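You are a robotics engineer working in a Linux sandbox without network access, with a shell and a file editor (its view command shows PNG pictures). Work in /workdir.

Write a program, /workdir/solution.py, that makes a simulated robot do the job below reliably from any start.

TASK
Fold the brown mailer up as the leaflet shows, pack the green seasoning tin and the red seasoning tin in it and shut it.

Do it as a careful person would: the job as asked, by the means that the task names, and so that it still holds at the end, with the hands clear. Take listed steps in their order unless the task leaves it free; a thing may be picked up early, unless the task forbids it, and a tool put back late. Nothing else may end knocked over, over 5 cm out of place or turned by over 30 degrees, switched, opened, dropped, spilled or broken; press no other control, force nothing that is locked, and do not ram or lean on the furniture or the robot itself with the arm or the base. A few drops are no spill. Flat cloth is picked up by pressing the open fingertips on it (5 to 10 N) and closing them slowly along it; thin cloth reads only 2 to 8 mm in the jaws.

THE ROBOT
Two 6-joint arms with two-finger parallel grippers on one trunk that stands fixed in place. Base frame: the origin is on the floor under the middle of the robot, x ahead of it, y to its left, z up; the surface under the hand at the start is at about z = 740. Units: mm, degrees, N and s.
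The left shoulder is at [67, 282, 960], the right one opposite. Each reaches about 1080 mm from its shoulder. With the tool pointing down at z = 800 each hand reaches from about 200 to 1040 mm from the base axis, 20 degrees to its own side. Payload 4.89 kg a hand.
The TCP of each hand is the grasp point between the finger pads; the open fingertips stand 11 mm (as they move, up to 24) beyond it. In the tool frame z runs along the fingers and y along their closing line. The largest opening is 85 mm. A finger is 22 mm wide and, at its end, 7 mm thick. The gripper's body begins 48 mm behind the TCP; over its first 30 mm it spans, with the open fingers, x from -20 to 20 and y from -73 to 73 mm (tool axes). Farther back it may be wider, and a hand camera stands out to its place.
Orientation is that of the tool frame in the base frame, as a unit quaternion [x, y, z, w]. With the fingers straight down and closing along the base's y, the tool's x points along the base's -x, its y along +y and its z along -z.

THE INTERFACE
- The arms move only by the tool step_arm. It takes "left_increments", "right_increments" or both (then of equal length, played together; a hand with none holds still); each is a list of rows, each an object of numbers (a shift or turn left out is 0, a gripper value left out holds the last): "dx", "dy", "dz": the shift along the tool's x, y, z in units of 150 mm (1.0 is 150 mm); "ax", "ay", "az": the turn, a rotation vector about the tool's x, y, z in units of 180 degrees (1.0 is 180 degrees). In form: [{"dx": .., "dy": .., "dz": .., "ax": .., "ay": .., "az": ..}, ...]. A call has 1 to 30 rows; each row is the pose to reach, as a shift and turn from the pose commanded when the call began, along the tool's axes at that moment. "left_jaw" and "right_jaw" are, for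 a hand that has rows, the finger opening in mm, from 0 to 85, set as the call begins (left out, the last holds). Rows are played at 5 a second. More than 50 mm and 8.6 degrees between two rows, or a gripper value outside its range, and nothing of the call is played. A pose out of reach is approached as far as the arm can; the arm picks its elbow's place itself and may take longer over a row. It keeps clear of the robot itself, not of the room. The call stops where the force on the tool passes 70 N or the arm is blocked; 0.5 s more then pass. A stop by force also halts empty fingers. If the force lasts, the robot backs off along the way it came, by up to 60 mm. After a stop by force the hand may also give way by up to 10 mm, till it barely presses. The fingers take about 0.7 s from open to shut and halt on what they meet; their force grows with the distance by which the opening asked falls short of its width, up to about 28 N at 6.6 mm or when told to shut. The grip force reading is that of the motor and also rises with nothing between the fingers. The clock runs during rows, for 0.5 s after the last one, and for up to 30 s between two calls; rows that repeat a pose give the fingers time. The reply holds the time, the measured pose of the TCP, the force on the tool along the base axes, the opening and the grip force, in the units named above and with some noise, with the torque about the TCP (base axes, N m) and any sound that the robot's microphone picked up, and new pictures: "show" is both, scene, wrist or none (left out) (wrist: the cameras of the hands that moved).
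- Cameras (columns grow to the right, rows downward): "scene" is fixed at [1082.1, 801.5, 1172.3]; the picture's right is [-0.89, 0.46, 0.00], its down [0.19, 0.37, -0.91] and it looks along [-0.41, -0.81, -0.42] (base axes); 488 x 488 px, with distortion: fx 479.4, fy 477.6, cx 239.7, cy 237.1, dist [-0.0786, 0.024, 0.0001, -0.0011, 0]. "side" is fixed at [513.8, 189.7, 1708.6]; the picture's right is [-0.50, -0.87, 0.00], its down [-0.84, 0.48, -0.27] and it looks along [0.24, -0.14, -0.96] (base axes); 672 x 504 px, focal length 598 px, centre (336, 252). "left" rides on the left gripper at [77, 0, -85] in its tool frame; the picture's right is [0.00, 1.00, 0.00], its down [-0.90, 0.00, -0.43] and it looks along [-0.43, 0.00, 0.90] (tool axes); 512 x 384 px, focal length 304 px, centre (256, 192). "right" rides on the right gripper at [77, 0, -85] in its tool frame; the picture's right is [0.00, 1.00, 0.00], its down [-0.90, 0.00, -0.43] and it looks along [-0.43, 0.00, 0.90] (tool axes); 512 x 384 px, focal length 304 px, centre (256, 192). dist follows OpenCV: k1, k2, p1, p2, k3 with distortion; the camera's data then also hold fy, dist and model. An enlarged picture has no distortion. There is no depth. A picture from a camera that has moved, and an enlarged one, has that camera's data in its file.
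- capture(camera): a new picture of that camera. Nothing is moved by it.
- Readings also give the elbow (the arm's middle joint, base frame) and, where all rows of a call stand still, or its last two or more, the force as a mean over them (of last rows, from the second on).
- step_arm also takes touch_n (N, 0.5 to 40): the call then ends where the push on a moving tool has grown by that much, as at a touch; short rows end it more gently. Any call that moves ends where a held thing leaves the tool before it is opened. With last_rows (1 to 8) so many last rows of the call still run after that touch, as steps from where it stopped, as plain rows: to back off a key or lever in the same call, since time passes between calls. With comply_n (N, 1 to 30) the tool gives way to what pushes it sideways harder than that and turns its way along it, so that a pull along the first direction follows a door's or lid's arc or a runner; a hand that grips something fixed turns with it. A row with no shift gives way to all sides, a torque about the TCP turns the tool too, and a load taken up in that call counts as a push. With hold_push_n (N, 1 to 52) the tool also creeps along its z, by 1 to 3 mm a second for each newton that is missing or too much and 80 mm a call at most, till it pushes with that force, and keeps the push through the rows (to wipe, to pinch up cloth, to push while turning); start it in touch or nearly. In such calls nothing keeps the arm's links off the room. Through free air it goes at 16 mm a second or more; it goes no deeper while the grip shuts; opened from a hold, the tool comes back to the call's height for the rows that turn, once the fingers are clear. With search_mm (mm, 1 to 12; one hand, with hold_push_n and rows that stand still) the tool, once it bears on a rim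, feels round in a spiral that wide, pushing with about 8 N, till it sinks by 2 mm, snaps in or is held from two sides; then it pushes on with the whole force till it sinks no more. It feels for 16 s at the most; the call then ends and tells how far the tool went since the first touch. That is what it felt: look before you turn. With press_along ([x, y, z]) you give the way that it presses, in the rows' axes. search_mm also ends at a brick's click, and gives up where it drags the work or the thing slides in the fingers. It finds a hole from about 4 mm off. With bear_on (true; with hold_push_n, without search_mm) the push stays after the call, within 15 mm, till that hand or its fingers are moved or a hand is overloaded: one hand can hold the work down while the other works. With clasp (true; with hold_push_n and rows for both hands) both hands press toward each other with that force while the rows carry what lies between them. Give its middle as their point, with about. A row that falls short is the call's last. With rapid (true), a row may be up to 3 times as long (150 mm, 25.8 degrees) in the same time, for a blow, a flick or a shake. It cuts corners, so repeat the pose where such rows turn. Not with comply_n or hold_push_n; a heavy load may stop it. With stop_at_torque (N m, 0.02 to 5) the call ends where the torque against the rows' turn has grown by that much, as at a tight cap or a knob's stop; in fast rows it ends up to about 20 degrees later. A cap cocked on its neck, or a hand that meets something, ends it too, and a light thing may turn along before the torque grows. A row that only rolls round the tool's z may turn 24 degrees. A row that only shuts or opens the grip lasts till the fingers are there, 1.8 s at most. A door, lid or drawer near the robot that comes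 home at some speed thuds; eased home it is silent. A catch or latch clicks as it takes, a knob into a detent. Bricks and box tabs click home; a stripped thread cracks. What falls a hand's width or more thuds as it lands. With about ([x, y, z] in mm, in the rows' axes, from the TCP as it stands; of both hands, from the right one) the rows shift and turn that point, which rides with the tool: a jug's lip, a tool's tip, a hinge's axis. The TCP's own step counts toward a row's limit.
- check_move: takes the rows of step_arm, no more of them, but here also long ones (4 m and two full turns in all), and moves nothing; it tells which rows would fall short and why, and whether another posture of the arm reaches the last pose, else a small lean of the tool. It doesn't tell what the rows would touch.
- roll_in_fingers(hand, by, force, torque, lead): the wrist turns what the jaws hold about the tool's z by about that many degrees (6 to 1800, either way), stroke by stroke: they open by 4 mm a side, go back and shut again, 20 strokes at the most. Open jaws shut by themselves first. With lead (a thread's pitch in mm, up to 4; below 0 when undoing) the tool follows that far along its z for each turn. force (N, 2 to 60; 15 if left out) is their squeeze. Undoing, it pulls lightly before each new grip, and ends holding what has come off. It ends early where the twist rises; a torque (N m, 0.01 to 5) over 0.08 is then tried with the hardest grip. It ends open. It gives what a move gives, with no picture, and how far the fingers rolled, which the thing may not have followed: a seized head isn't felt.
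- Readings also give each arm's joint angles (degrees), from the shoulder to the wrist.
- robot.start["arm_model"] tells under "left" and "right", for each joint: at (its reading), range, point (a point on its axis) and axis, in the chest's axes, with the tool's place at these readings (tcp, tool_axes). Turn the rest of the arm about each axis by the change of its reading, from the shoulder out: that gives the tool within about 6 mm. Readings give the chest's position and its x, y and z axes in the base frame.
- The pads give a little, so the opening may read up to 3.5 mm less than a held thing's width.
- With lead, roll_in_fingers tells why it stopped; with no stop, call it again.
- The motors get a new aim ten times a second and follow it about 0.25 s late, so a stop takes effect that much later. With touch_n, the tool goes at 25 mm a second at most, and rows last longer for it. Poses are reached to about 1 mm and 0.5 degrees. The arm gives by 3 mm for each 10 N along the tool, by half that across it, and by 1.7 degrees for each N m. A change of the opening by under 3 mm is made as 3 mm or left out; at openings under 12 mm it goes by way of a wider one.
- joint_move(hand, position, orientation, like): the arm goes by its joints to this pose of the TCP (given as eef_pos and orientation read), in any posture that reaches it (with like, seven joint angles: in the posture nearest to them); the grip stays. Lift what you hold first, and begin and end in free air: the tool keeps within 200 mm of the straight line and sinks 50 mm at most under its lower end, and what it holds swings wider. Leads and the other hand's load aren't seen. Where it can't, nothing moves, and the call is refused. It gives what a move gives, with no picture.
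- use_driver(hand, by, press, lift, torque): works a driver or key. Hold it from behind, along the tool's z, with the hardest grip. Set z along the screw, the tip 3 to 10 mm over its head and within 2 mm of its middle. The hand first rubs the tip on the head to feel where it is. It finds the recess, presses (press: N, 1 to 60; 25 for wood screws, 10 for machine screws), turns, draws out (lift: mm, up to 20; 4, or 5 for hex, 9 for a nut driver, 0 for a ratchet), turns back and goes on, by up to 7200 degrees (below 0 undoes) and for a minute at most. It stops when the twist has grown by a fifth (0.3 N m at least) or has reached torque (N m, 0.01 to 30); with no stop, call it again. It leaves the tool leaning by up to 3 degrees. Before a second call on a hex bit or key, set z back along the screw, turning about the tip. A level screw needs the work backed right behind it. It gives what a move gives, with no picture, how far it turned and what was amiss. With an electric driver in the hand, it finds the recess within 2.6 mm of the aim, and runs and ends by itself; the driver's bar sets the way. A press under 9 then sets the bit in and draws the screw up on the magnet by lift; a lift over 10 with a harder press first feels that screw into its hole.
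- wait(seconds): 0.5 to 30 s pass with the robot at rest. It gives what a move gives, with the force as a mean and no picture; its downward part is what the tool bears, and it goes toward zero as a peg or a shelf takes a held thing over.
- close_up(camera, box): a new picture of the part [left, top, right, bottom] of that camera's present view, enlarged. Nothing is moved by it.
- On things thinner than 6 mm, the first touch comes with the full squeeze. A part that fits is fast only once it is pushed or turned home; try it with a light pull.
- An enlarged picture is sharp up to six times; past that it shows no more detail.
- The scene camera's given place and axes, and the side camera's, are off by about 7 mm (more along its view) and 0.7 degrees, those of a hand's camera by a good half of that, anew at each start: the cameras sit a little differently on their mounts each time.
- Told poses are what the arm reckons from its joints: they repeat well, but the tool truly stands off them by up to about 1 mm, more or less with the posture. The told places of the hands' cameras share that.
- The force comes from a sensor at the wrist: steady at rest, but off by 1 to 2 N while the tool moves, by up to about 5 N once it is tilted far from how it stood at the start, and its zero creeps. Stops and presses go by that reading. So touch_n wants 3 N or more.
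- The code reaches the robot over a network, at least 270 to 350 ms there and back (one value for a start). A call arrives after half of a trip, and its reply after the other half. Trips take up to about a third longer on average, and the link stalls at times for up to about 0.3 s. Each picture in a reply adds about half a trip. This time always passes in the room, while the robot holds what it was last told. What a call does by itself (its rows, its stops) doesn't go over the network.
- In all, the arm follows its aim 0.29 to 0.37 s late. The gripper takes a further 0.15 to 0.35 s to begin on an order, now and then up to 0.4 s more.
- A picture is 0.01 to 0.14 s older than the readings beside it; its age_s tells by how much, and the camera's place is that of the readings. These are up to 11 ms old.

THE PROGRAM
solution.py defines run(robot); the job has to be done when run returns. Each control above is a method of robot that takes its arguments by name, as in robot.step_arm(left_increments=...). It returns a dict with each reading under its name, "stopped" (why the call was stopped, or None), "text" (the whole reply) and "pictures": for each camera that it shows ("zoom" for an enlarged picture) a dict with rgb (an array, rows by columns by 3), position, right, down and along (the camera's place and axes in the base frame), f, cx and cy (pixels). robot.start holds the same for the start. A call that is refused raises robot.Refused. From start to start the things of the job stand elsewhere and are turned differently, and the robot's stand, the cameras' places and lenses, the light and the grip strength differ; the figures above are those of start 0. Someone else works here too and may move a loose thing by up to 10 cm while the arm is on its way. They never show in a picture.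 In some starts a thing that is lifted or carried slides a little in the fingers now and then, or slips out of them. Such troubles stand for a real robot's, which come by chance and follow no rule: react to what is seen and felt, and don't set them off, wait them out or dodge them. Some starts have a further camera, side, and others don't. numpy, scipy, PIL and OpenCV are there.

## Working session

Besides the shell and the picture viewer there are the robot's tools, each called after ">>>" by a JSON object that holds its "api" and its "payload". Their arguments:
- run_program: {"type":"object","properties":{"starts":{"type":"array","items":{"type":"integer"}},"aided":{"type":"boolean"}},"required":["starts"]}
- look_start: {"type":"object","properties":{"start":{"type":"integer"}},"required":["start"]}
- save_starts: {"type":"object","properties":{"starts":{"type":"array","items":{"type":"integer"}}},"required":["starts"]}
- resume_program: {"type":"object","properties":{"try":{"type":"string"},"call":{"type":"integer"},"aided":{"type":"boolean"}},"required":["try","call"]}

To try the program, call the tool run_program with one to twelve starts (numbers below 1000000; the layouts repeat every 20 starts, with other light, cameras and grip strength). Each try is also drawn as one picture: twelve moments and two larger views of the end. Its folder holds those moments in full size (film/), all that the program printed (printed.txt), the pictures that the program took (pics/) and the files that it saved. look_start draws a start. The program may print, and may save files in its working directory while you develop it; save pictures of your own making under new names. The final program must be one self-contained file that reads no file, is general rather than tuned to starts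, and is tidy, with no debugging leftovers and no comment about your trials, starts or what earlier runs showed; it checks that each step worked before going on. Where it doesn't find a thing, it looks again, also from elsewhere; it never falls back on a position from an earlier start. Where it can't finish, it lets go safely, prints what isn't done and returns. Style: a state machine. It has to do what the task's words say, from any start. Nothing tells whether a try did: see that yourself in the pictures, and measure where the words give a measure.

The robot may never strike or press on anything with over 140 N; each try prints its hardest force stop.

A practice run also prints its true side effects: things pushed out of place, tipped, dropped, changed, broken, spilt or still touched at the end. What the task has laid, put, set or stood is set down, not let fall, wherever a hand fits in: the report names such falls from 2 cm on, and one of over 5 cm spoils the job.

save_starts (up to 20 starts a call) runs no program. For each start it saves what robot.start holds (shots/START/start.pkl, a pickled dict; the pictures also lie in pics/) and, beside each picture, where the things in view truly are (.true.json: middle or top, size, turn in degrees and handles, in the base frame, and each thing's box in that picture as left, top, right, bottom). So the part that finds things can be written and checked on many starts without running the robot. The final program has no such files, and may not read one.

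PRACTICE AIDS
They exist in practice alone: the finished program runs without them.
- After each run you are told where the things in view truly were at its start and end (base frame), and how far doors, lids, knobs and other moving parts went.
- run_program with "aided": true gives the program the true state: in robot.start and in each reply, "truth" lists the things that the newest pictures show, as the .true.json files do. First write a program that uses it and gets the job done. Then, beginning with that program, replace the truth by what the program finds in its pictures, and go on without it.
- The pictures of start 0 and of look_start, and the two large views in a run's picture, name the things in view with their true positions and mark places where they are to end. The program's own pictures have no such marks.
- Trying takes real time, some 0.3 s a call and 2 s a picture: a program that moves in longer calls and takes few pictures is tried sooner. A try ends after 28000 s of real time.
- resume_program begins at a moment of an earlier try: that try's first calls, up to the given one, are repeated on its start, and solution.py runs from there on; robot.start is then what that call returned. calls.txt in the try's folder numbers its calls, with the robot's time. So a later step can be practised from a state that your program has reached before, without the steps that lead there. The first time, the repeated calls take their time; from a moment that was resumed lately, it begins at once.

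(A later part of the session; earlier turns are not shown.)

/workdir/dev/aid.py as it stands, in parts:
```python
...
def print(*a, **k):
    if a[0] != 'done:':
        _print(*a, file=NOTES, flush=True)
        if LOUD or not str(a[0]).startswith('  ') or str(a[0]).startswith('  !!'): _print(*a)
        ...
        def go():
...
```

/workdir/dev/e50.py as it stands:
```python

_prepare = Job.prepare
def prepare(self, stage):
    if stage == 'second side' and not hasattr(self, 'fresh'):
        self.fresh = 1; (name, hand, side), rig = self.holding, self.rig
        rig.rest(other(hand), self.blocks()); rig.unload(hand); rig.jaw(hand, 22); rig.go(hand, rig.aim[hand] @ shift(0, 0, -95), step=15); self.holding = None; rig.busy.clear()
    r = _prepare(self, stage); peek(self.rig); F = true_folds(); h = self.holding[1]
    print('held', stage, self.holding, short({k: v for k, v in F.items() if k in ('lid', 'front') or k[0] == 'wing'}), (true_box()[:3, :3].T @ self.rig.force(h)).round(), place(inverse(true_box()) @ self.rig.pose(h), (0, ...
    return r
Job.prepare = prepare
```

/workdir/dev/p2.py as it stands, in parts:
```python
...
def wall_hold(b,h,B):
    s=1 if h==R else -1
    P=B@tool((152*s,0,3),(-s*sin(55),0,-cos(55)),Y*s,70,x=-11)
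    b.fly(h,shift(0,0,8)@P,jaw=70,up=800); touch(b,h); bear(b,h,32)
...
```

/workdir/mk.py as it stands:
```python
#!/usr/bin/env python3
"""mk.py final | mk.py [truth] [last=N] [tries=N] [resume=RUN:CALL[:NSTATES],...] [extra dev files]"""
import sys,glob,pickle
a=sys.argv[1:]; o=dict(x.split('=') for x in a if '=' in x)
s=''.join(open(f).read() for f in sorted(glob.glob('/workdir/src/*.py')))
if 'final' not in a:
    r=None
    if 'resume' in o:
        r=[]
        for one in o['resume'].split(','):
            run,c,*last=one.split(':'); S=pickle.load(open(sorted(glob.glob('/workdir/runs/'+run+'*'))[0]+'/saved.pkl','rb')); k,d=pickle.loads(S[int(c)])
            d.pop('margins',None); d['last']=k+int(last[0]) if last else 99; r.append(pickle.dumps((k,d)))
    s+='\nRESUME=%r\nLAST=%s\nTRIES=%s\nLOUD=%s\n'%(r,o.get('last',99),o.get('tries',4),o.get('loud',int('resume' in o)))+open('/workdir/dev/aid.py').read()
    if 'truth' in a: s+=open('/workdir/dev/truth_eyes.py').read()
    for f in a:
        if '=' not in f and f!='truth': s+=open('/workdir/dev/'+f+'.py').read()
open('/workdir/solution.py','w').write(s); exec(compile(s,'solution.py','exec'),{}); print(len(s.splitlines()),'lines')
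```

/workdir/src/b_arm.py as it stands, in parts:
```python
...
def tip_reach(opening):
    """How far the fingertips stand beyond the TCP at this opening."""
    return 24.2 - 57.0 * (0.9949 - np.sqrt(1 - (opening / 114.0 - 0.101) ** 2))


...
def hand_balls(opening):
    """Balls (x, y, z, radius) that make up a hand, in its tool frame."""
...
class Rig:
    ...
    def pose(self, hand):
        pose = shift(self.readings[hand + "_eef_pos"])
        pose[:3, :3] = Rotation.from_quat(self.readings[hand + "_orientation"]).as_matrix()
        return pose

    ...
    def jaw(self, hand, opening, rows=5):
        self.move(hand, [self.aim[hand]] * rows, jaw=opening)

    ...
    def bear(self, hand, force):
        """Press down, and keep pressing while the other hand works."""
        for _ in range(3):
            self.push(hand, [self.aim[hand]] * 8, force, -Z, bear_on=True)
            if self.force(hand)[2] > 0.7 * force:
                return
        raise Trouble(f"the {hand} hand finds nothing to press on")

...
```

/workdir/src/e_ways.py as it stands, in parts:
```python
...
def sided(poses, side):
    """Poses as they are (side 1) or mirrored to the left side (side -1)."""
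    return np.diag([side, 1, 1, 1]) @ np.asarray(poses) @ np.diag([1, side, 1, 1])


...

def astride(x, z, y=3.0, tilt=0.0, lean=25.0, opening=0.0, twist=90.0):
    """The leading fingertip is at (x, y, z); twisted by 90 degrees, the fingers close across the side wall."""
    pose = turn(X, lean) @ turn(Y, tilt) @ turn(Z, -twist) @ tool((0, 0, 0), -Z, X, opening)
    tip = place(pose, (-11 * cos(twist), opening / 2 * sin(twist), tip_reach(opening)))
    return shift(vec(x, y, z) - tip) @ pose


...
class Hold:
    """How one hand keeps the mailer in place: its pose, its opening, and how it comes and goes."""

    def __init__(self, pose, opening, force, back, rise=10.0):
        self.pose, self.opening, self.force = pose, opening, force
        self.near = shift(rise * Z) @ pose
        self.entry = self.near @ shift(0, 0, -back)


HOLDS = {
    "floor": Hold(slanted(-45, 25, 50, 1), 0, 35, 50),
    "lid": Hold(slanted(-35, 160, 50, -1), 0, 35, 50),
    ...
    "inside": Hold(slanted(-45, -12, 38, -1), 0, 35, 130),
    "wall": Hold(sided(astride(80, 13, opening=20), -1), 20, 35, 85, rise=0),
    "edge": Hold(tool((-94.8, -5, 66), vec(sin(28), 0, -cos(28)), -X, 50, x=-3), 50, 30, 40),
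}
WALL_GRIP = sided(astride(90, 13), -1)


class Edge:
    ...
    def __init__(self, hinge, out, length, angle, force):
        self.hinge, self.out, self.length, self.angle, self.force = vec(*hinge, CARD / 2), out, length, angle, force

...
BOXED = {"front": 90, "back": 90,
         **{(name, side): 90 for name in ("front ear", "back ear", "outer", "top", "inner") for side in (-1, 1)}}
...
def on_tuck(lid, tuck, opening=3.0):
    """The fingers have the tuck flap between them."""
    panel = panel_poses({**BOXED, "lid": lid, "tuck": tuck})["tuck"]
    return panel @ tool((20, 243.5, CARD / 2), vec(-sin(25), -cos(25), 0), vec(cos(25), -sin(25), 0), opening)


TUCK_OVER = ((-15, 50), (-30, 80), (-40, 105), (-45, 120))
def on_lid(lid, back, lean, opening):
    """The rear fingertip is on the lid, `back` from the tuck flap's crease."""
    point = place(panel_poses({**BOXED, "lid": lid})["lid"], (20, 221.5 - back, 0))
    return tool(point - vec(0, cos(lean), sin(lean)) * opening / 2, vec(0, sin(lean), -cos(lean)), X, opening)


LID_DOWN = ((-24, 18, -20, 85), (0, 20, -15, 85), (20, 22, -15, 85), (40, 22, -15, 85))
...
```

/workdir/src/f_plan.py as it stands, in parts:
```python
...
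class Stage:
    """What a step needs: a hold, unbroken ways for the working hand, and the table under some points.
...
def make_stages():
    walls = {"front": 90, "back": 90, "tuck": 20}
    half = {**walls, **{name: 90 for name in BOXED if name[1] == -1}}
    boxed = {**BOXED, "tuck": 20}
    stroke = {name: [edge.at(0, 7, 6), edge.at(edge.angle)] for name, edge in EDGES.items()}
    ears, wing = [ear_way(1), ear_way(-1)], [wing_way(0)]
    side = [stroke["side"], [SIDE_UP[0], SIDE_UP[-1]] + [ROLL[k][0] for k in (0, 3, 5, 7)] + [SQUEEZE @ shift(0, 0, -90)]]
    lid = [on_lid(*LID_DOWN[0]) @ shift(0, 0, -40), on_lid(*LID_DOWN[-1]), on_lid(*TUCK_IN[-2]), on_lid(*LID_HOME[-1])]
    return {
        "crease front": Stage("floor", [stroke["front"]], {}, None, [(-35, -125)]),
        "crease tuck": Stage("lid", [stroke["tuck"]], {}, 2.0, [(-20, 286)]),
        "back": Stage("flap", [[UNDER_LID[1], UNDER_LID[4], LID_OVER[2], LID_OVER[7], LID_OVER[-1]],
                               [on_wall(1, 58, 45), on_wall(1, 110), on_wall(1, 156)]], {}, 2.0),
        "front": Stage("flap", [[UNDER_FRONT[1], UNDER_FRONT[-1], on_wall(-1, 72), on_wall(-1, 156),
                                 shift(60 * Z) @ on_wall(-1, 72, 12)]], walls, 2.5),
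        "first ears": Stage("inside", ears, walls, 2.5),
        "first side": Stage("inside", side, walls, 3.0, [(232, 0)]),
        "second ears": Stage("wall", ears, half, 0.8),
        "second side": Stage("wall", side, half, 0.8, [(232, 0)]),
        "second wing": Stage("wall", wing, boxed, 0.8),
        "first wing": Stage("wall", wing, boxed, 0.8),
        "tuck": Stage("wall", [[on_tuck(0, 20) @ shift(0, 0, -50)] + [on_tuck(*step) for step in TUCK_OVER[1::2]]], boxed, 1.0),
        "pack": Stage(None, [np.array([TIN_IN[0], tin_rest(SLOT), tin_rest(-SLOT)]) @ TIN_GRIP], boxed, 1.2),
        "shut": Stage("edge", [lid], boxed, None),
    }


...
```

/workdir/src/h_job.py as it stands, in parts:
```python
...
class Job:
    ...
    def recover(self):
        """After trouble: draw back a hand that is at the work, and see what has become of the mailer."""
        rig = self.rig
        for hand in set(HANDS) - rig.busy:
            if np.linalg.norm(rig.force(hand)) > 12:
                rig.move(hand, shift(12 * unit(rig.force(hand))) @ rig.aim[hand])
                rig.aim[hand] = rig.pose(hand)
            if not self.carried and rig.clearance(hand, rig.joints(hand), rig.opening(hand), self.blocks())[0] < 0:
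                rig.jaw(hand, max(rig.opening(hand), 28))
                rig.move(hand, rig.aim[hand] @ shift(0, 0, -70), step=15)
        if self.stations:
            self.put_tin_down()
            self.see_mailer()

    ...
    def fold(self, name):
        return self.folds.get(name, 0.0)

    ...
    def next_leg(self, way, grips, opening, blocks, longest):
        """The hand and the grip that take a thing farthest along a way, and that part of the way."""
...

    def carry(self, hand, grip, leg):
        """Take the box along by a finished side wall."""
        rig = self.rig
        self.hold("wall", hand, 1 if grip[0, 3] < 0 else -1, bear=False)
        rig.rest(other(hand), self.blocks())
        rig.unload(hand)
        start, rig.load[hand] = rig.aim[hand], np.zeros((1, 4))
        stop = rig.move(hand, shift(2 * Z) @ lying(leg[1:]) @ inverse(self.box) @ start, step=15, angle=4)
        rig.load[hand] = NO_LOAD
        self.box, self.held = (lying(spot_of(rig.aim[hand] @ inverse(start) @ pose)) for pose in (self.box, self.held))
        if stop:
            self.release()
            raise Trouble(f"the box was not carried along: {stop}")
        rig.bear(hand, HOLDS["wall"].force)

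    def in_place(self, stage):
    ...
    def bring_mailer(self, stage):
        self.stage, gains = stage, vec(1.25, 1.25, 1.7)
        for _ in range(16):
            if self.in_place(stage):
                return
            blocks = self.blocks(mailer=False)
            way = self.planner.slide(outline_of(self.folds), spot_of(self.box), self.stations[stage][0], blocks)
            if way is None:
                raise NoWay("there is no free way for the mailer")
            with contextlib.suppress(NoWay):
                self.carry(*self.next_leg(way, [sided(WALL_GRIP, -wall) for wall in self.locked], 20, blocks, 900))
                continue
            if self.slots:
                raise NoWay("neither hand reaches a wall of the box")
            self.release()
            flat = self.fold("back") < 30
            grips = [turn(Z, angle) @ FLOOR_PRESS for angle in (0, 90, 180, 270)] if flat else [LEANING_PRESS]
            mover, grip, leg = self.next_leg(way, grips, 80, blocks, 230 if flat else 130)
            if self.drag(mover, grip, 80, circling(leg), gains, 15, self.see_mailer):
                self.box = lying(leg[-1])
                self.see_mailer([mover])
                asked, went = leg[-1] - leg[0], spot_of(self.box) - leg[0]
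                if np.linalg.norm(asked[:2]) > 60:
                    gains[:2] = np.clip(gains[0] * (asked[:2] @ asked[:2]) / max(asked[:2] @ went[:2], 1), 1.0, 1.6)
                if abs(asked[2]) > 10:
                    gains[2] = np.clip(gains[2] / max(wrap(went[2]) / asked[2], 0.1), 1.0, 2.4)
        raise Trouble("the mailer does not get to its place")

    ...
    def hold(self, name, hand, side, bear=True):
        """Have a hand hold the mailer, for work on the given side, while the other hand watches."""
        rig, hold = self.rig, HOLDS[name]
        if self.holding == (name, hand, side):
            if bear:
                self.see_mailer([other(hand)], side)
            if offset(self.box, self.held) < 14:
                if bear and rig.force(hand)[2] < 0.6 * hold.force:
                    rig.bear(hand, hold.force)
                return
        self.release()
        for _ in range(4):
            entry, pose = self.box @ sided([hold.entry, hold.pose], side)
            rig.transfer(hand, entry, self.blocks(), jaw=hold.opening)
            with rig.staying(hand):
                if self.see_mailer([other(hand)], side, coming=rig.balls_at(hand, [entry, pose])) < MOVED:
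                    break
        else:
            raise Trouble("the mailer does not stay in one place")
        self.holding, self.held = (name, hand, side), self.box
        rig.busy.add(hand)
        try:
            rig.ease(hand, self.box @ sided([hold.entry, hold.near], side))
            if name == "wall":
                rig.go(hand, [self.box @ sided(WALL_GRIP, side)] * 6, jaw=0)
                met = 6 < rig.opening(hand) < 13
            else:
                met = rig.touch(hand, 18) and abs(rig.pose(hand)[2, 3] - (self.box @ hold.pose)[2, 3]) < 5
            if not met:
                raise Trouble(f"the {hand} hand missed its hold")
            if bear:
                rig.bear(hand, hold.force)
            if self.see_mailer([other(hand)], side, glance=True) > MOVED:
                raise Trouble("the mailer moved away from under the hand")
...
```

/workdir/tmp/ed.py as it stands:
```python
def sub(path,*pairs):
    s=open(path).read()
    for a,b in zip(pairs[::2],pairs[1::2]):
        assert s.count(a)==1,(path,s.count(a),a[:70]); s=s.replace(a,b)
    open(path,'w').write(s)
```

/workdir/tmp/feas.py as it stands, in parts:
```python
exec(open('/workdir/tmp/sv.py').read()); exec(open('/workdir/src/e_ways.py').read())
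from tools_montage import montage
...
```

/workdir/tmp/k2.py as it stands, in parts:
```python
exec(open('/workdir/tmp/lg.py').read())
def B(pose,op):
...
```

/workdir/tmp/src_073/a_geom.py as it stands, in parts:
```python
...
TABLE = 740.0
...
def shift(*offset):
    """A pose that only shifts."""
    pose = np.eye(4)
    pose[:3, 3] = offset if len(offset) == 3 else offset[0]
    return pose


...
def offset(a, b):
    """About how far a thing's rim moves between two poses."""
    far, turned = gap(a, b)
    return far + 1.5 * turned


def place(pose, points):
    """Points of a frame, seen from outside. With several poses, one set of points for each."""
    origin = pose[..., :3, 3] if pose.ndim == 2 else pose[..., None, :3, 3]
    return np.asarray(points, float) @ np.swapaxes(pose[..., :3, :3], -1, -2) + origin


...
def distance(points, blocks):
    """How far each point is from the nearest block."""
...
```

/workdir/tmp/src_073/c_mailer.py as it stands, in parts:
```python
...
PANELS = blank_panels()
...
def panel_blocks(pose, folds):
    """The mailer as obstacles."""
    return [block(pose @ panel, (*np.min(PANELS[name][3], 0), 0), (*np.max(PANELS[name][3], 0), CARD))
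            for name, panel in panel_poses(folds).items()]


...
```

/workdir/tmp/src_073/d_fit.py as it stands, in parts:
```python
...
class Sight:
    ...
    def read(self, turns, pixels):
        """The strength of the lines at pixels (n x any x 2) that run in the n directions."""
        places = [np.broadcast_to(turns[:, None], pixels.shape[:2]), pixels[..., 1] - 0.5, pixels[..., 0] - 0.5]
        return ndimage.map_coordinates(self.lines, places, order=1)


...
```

```bash
cd /workdir
python3 - <<'EOF'
exec(open('tmp/ed.py').read())
sub('src/e_ways.py','''    def __init__(self, pose, opening, force, back, rise=10.0):
        self.pose, self.opening, self.force = pose, opening, force
        self.near = shift(rise * Z) @ pose
        self.entry = self.near @ shift(0, 0, -back)
''','''    def __init__(self, pose, opening, force, back, pinch=False):
        self.pose, self.opening, self.force, self.pinch = pose, opening, force, pinch
        self.near = pose if pinch else shift(10 * Z) @ pose
        self.entry = self.near @ shift(0, 0, -back)
''','''    "wall": Hold(sided(astride(80, 13, opening=20), -1), 20, 35, 85, rise=0),
''','''    "low wall": Hold(sided(astride(80, 14, 4, lean=25, opening=20), -1), 20, 35, 85, pinch=True),
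    "high wall": Hold(sided(astride(80, 33, 13, lean=36, opening=20), -1), 20, 35, 70, pinch=True),
''','''WALL_GRIP = sided(astride(90, 13), -1)
''','','def astride(x, z, y=3.0, tilt=0.0, lean=25.0,','def astride(x, z, y, tilt=0.0, lean=0.0,',
'''HOLDS = {
''','''# A pinched wall creeps through the fingers. The low hold ends with a fingertip on the floor; the high one, which
# leans clear of a folded wing, has to be renewed before the palm comes down on the wall.
HOLDS = {
''')
sub('src/f_plan.py','"second ears": Stage("wall"','"second ears": Stage("low wall"','"second side": Stage("wall"','"second side": Stage("low wall"','"second wing": Stage("wall"','"second wing": Stage("low wall"',
'"first wing": Stage("wall"','"first wing": Stage("high wall"','''"tuck": Stage("wall", [[on_tuck(0, 20) @ shift(0, 0, -50)] + [on_tuck(*step) for step in TUCK_OVER[1::2]]], boxed, 1.0),''','''"tuck": Stage("high wall", [tuck], boxed, 1.0),''',
'''    lid = [on_lid(*LID_DOWN[0])''','''    tuck = [on_tuck(0, 20) @ shift(0, 0, -50)] + [on_tuck(*step) for step in TUCK_OVER[1::2]]
    lid = [on_lid(*LID_DOWN[0])''')
sub('src/h_job.py','''        rig = self.rig
        self.hold("wall", hand, 1 if grip[0, 3] < 0 else -1, bear=False)
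''','''        rig, wall = self.rig, 1 if grip[0, 3] > 0 else -1
        self.hold(self.wall_hold(wall), hand, -wall, bear=False)
''','''        rig.bear(hand, HOLDS["wall"].force)
''','''        rig.bear(hand, HOLDS[self.wall_hold(wall)].force)
''','''    def carry(self, hand, grip, leg):
''','''    def wall_hold(self, wall):
        return "high wall" if self.fold(("wing", wall)) > 45 else "low wall"

    def carry(self, hand, grip, leg):
''','''                self.carry(*self.next_leg(way, [sided(WALL_GRIP, -wall) for wall in self.locked], 20, blocks, 900))
''','''                grips = [sided(HOLDS[self.wall_hold(wall)].pose, -wall) for wall in self.locked]
                self.carry(*self.next_leg(way, grips, 20, blocks, 900))
''','''            if offset(self.box, self.held) < 14:
''','''            sunk = TABLE + hold.pose[2, 3] - rig.pose(hand)[2, 3]
            if offset(self.box, self.held) < 14 and sunk < (4 if name == "high wall" else 12):
''','''            if name == "wall":
                rig.go(hand, [self.box @ sided(WALL_GRIP, side)] * 6, jaw=0)
''','''            if hold.pinch:
                rig.jaw(hand, 0, rows=6)
''','''            if name == "wall":
                rig.go(hand, [self.held @ sided(HOLDS[name].pose, side)] * 4, jaw=HOLDS[name].opening)
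''','''            if HOLDS[name].pinch:
                rig.jaw(hand, HOLDS[name].opening)
''')
EOF
grep -n '"wall"\|WALL_GRIP' src/*.py tmp/dry*.py tmp/smoke.py dev/aid.py; python3 - <<'EOF'
exec(open('/workdir/tmp/lg.py').read())
print(tip_reach(20),tip_reach(9),tip_reach(0))
for n in ('low wall','high wall'):
    p=HOLDS[n].pose; print(n,place(p,(0,0,tip_reach(9))))
    for q in (HOLDS[n].entry,p,shift(-7*Z)@p,shift(0,2,-15)@p):
        s=hand_balls(14); c=place(q,s[:,:3]); bl=panel_blocks(np.eye(4),{**BOXED,'lid':1,'tuck':20,('wing',-1):100}); names=list(PANELS)
        print('  ',['%.0f'%(distance(c,[bl[names.index(k)]])-s[:,3]).min() for k in (('wing',-1),'front')])
EOF
sed -i "s/rig.jaw(hand, 22); rig.go/rig.jaw(hand, 22); rig.go/" dev/e50.py; ./mk.py resume=076_start21:390 loud=0 e50
```

```text
24.332559144472043 24.47683823553935 24.19922626369336
low wall [-90.    4.1  13.9]
   ['26', '28']
   ['-11', '11']
   ['-11', '7']
   ['-12', '1']
high wall [-90.   13.1  32.9]
   ['24', '26']
   ['-3', '15']
   ['3', '12']
   ['2', '6']
2365 lines
```

```bash
cd /workdir && ls && wc -l src/*.py solution.py
```

```text
dev
mk.py
mk.sh
pics
runs
shots
solution.py
src
start0
tmp
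tools_montage.py
v.py
   141 src/a_geom.py
   320 src/b_arm.py
    85 src/c_mailer.py
   180 src/d_eyes.py
   230 src/d_fit.py
   174 src/e_ways.py
   246 src/f_plan.py
   168 src/g_look.py
   705 src/h_job.py
  2365 solution.py
  4614 total
```

>>> {"api": "resume_program", "payload": {"try": "076_start21", "call": 390, "aided": true}}

```text
start 21: the program ran to its end; ended at 2097 s after 282 calls; force stops 0; side effects: none; picture: runs/084_start21/film.png
truly, at the start (base frame, mm): brown mailer middle [430.0, 621.0, 741.0], turned -57.0 degrees; seasoning tin middle [484.0, 333.0, 756.0], turned -120.0 degrees; brown mailer inside top [433.0, 623.0, 743.0], turned -57.0 degrees; seasoning tin middle [571.0, 284.0, 756.0], turned -120.0 degrees; brown mailer front wall middle [358.0, 574.0, 741.0], turned to 0.0 degrees (shut 90.0, open 0.0); brown mailer right front ear middle [422.0, 480.0, 741.0], turned to -0.0 degrees (shut 90.0, open 0.0); brown mailer right outer wall middle [498.0, 516.0, 741.0], turned to -0.0 degrees (shut 90.0, open 0.0); brown mailer right wall top middle [517.0, 487.0, 741.0], turned to 0.0 degrees (shut 90.0, open 0.0); brown mailer left front ear middle [297.0, 670.0, 741.0], turned to -0.0 degrees (shut 90.0, open 0.0); brown mailer right inner wall middle [536.0, 458.0, 741.0], turned to 0.0 degrees (shut 90.0, open 0.0); brown mailer right back ear middle [562.0, 572.0, 741.0], turned to 0.0 degrees (shut 90.0, open 0.0); brown mailer back wall middle [502.0, 668.0, 741.0], turned to -0.0 degrees (shut 90.0, open 0.0); prep board middle [527.0, 309.0, 743.0], turned -120.0 degrees; brown mailer left outer wall middle [361.0, 726.0, 741.0], turned to -0.0 degrees (shut 90.0, open 0.0); brown mailer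 left wall top middle [342.0, 755.0, 741.0], turned to 0.0 degrees (shut 90.0, open 0.0); brown mailer left back ear middle [438.0, 762.0, 741.0], turned to 0.0 degrees (shut 90.0, open 0.0)
truly, at the end (base frame, mm): brown mailer middle [474.0, 149.0, 741.0], turned -30.0 degrees; seasoning tin middle [510.0, 132.0, 752.0], turned -119.0 degrees; brown mailer inside top [476.0, 153.0, 743.0], turned -30.0 degrees; seasoning tin middle [444.0, 169.0, 752.0], turned -120.0 degrees
truly, parts that move: brown mailer front wall turns from 90 (shut) to 0 (open) degrees: 0 at the start, 0 to 90.2 on the way, 89.3 at the end; brown mailer right front ear turns from 90 (shut) to 0 (open) degrees: -0 at the start, -0 to 95.5 on the way, 90 at the end; brown mailer right outer wall turns from 90 (shut) to 0 (open) degrees: -0 at the start, -0.1 to 90.5 on the way, 89.6 at the end; brown mailer right wall top turns from 90 (shut) to 0 (open) degrees: 0 at the start, 0 to 98.5 on the way, 93.1 at the end; brown mailer left front ear turns from 90 (shut) to 0 (open) degrees: -0 at the start, -0 to 89.7 on the way, 89.5 at the end; brown mailer right inner wall turns from 90 (shut) to 0 (open) degrees: 0 at the start, -0.2 to 108.5 on the way, 86.3 at the end; brown mailer right back ear turns from 90 (shut) to 0 (open) degrees: 0 at the start, 0 to 97.4 on the way, 90 at the end; brown mailer back wall turns from 90 (shut) to 0 (open) degrees: -0 at the start, -0 to 91.2 on the way, 91 at the end
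held second side ('low wall', 'left', 1) fr=90 [-1. -3. 35.] [-90.   4.  14.]
held second side ('low wall', 'left', 1) fr=90 [-2.  2. 33.] [-90.   6.   9.]
held second wing ('low wall', 'left', 1) fr=90 [ 1. -1. 37.] [-90.   5.   7.]
held first wing ('high wall', 'right', -1) fr=90 w+=97 [ 5. -6. 36.] [90. 14. 33.]
held tuck ('high wall', 'left', 1) fr=90 w-=96 w+=97 [-6.  7. 36.] [-91.  12.  33.]
held shut ('edge', 'right', -1) fr=90 li=-20 w-=96 w+=97 [ 1. -3. 29.] [98. -1. 58.]
```

```bash
cd /workdir && cat runs/084_start21/notes.txt | cut -c1-220 | tail -90
```

```text
held second side ('low wall', 'left', 1) fr=90 [-1. -3. 35.] [-90.   4.  14.]
    425 mailer q1.54 t+=-4() i+=17()
    427 mailer2 q1.50 t+=0() i+=16()
  #427 243s 576,300,-90 fr=90 tu=22 ba=90 be+=100 be-=90 fe+=96 fe-=90 i-=86 t-=94 o-=90 i+=16
held second side ('low wall', 'left', 1) fr=90 [-2.  2. 33.] [-90.   6.   9.]
    445 ['heard: click, click']
    450 mailer q1.41 o+=91() t+=98() i+=89(85)
    452 mailer2 q1.43 o+=90(90) t+=99() i+=88(85)
  #452 443s 574,298,-90 be+=90 fe+=90 i+=86 t+=94 o+=90
held second wing ('low wall', 'left', 1) fr=90 [ 1. -1. 37.] [-90.   5.   7.]
    464 mailer q1.50 li=0(1) w+=98()
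    467 mailer2 q1.47 li=0(1) w+=98()
  #467 594s 574,300,-90 w+=98
held first wing ('high wall', 'right', -1) fr=90 w+=97 [ 5. -6. 36.] [90. 14. 33.]
    495 mailer q1.31 li=0(1) w-=100()
    498 mailer2 q1.37 li=0(1) w-=99()
  #498 803s 577,302,-91 w-=99
held tuck ('high wall', 'left', 1) fr=90 w-=96 w+=97 [-6.  7. 36.] [-91.  12.  33.]
    550 mailer q1.27 li=-18(-20) tu=68(69)
    552 mailer2 q1.41 li=-19(-20) tu=68(69)
  #552 1100s 474,149,-29 tu=68 li=-19
    577 held_tin q2.35 [-0.1  0.2 -1.6  0.2 -0.1  0.1]
  #587 1244s 476,152,-29 
    603 held_tin q2.34 [-0.1  1.3 -0.4  0.3 -0.  -0.1]
    611 mailer q1.22  ERR [-0.7  5.   0.1]
  #612 1335s 476,153,-29 
held shut ('edge', 'right', -1) fr=90 li=-20 w-=96 w+=97 [ 1. -3. 29.] [98. -1. 58.]
    650 mailer q1.49 li=93(90) tu=91(90)
    655 mailer2 q1.52 li=91(90) tu=110(90)
  #655 1531s 473,148,-29 tu=110 li=91
  #670 1577s 473,148,-29 
```

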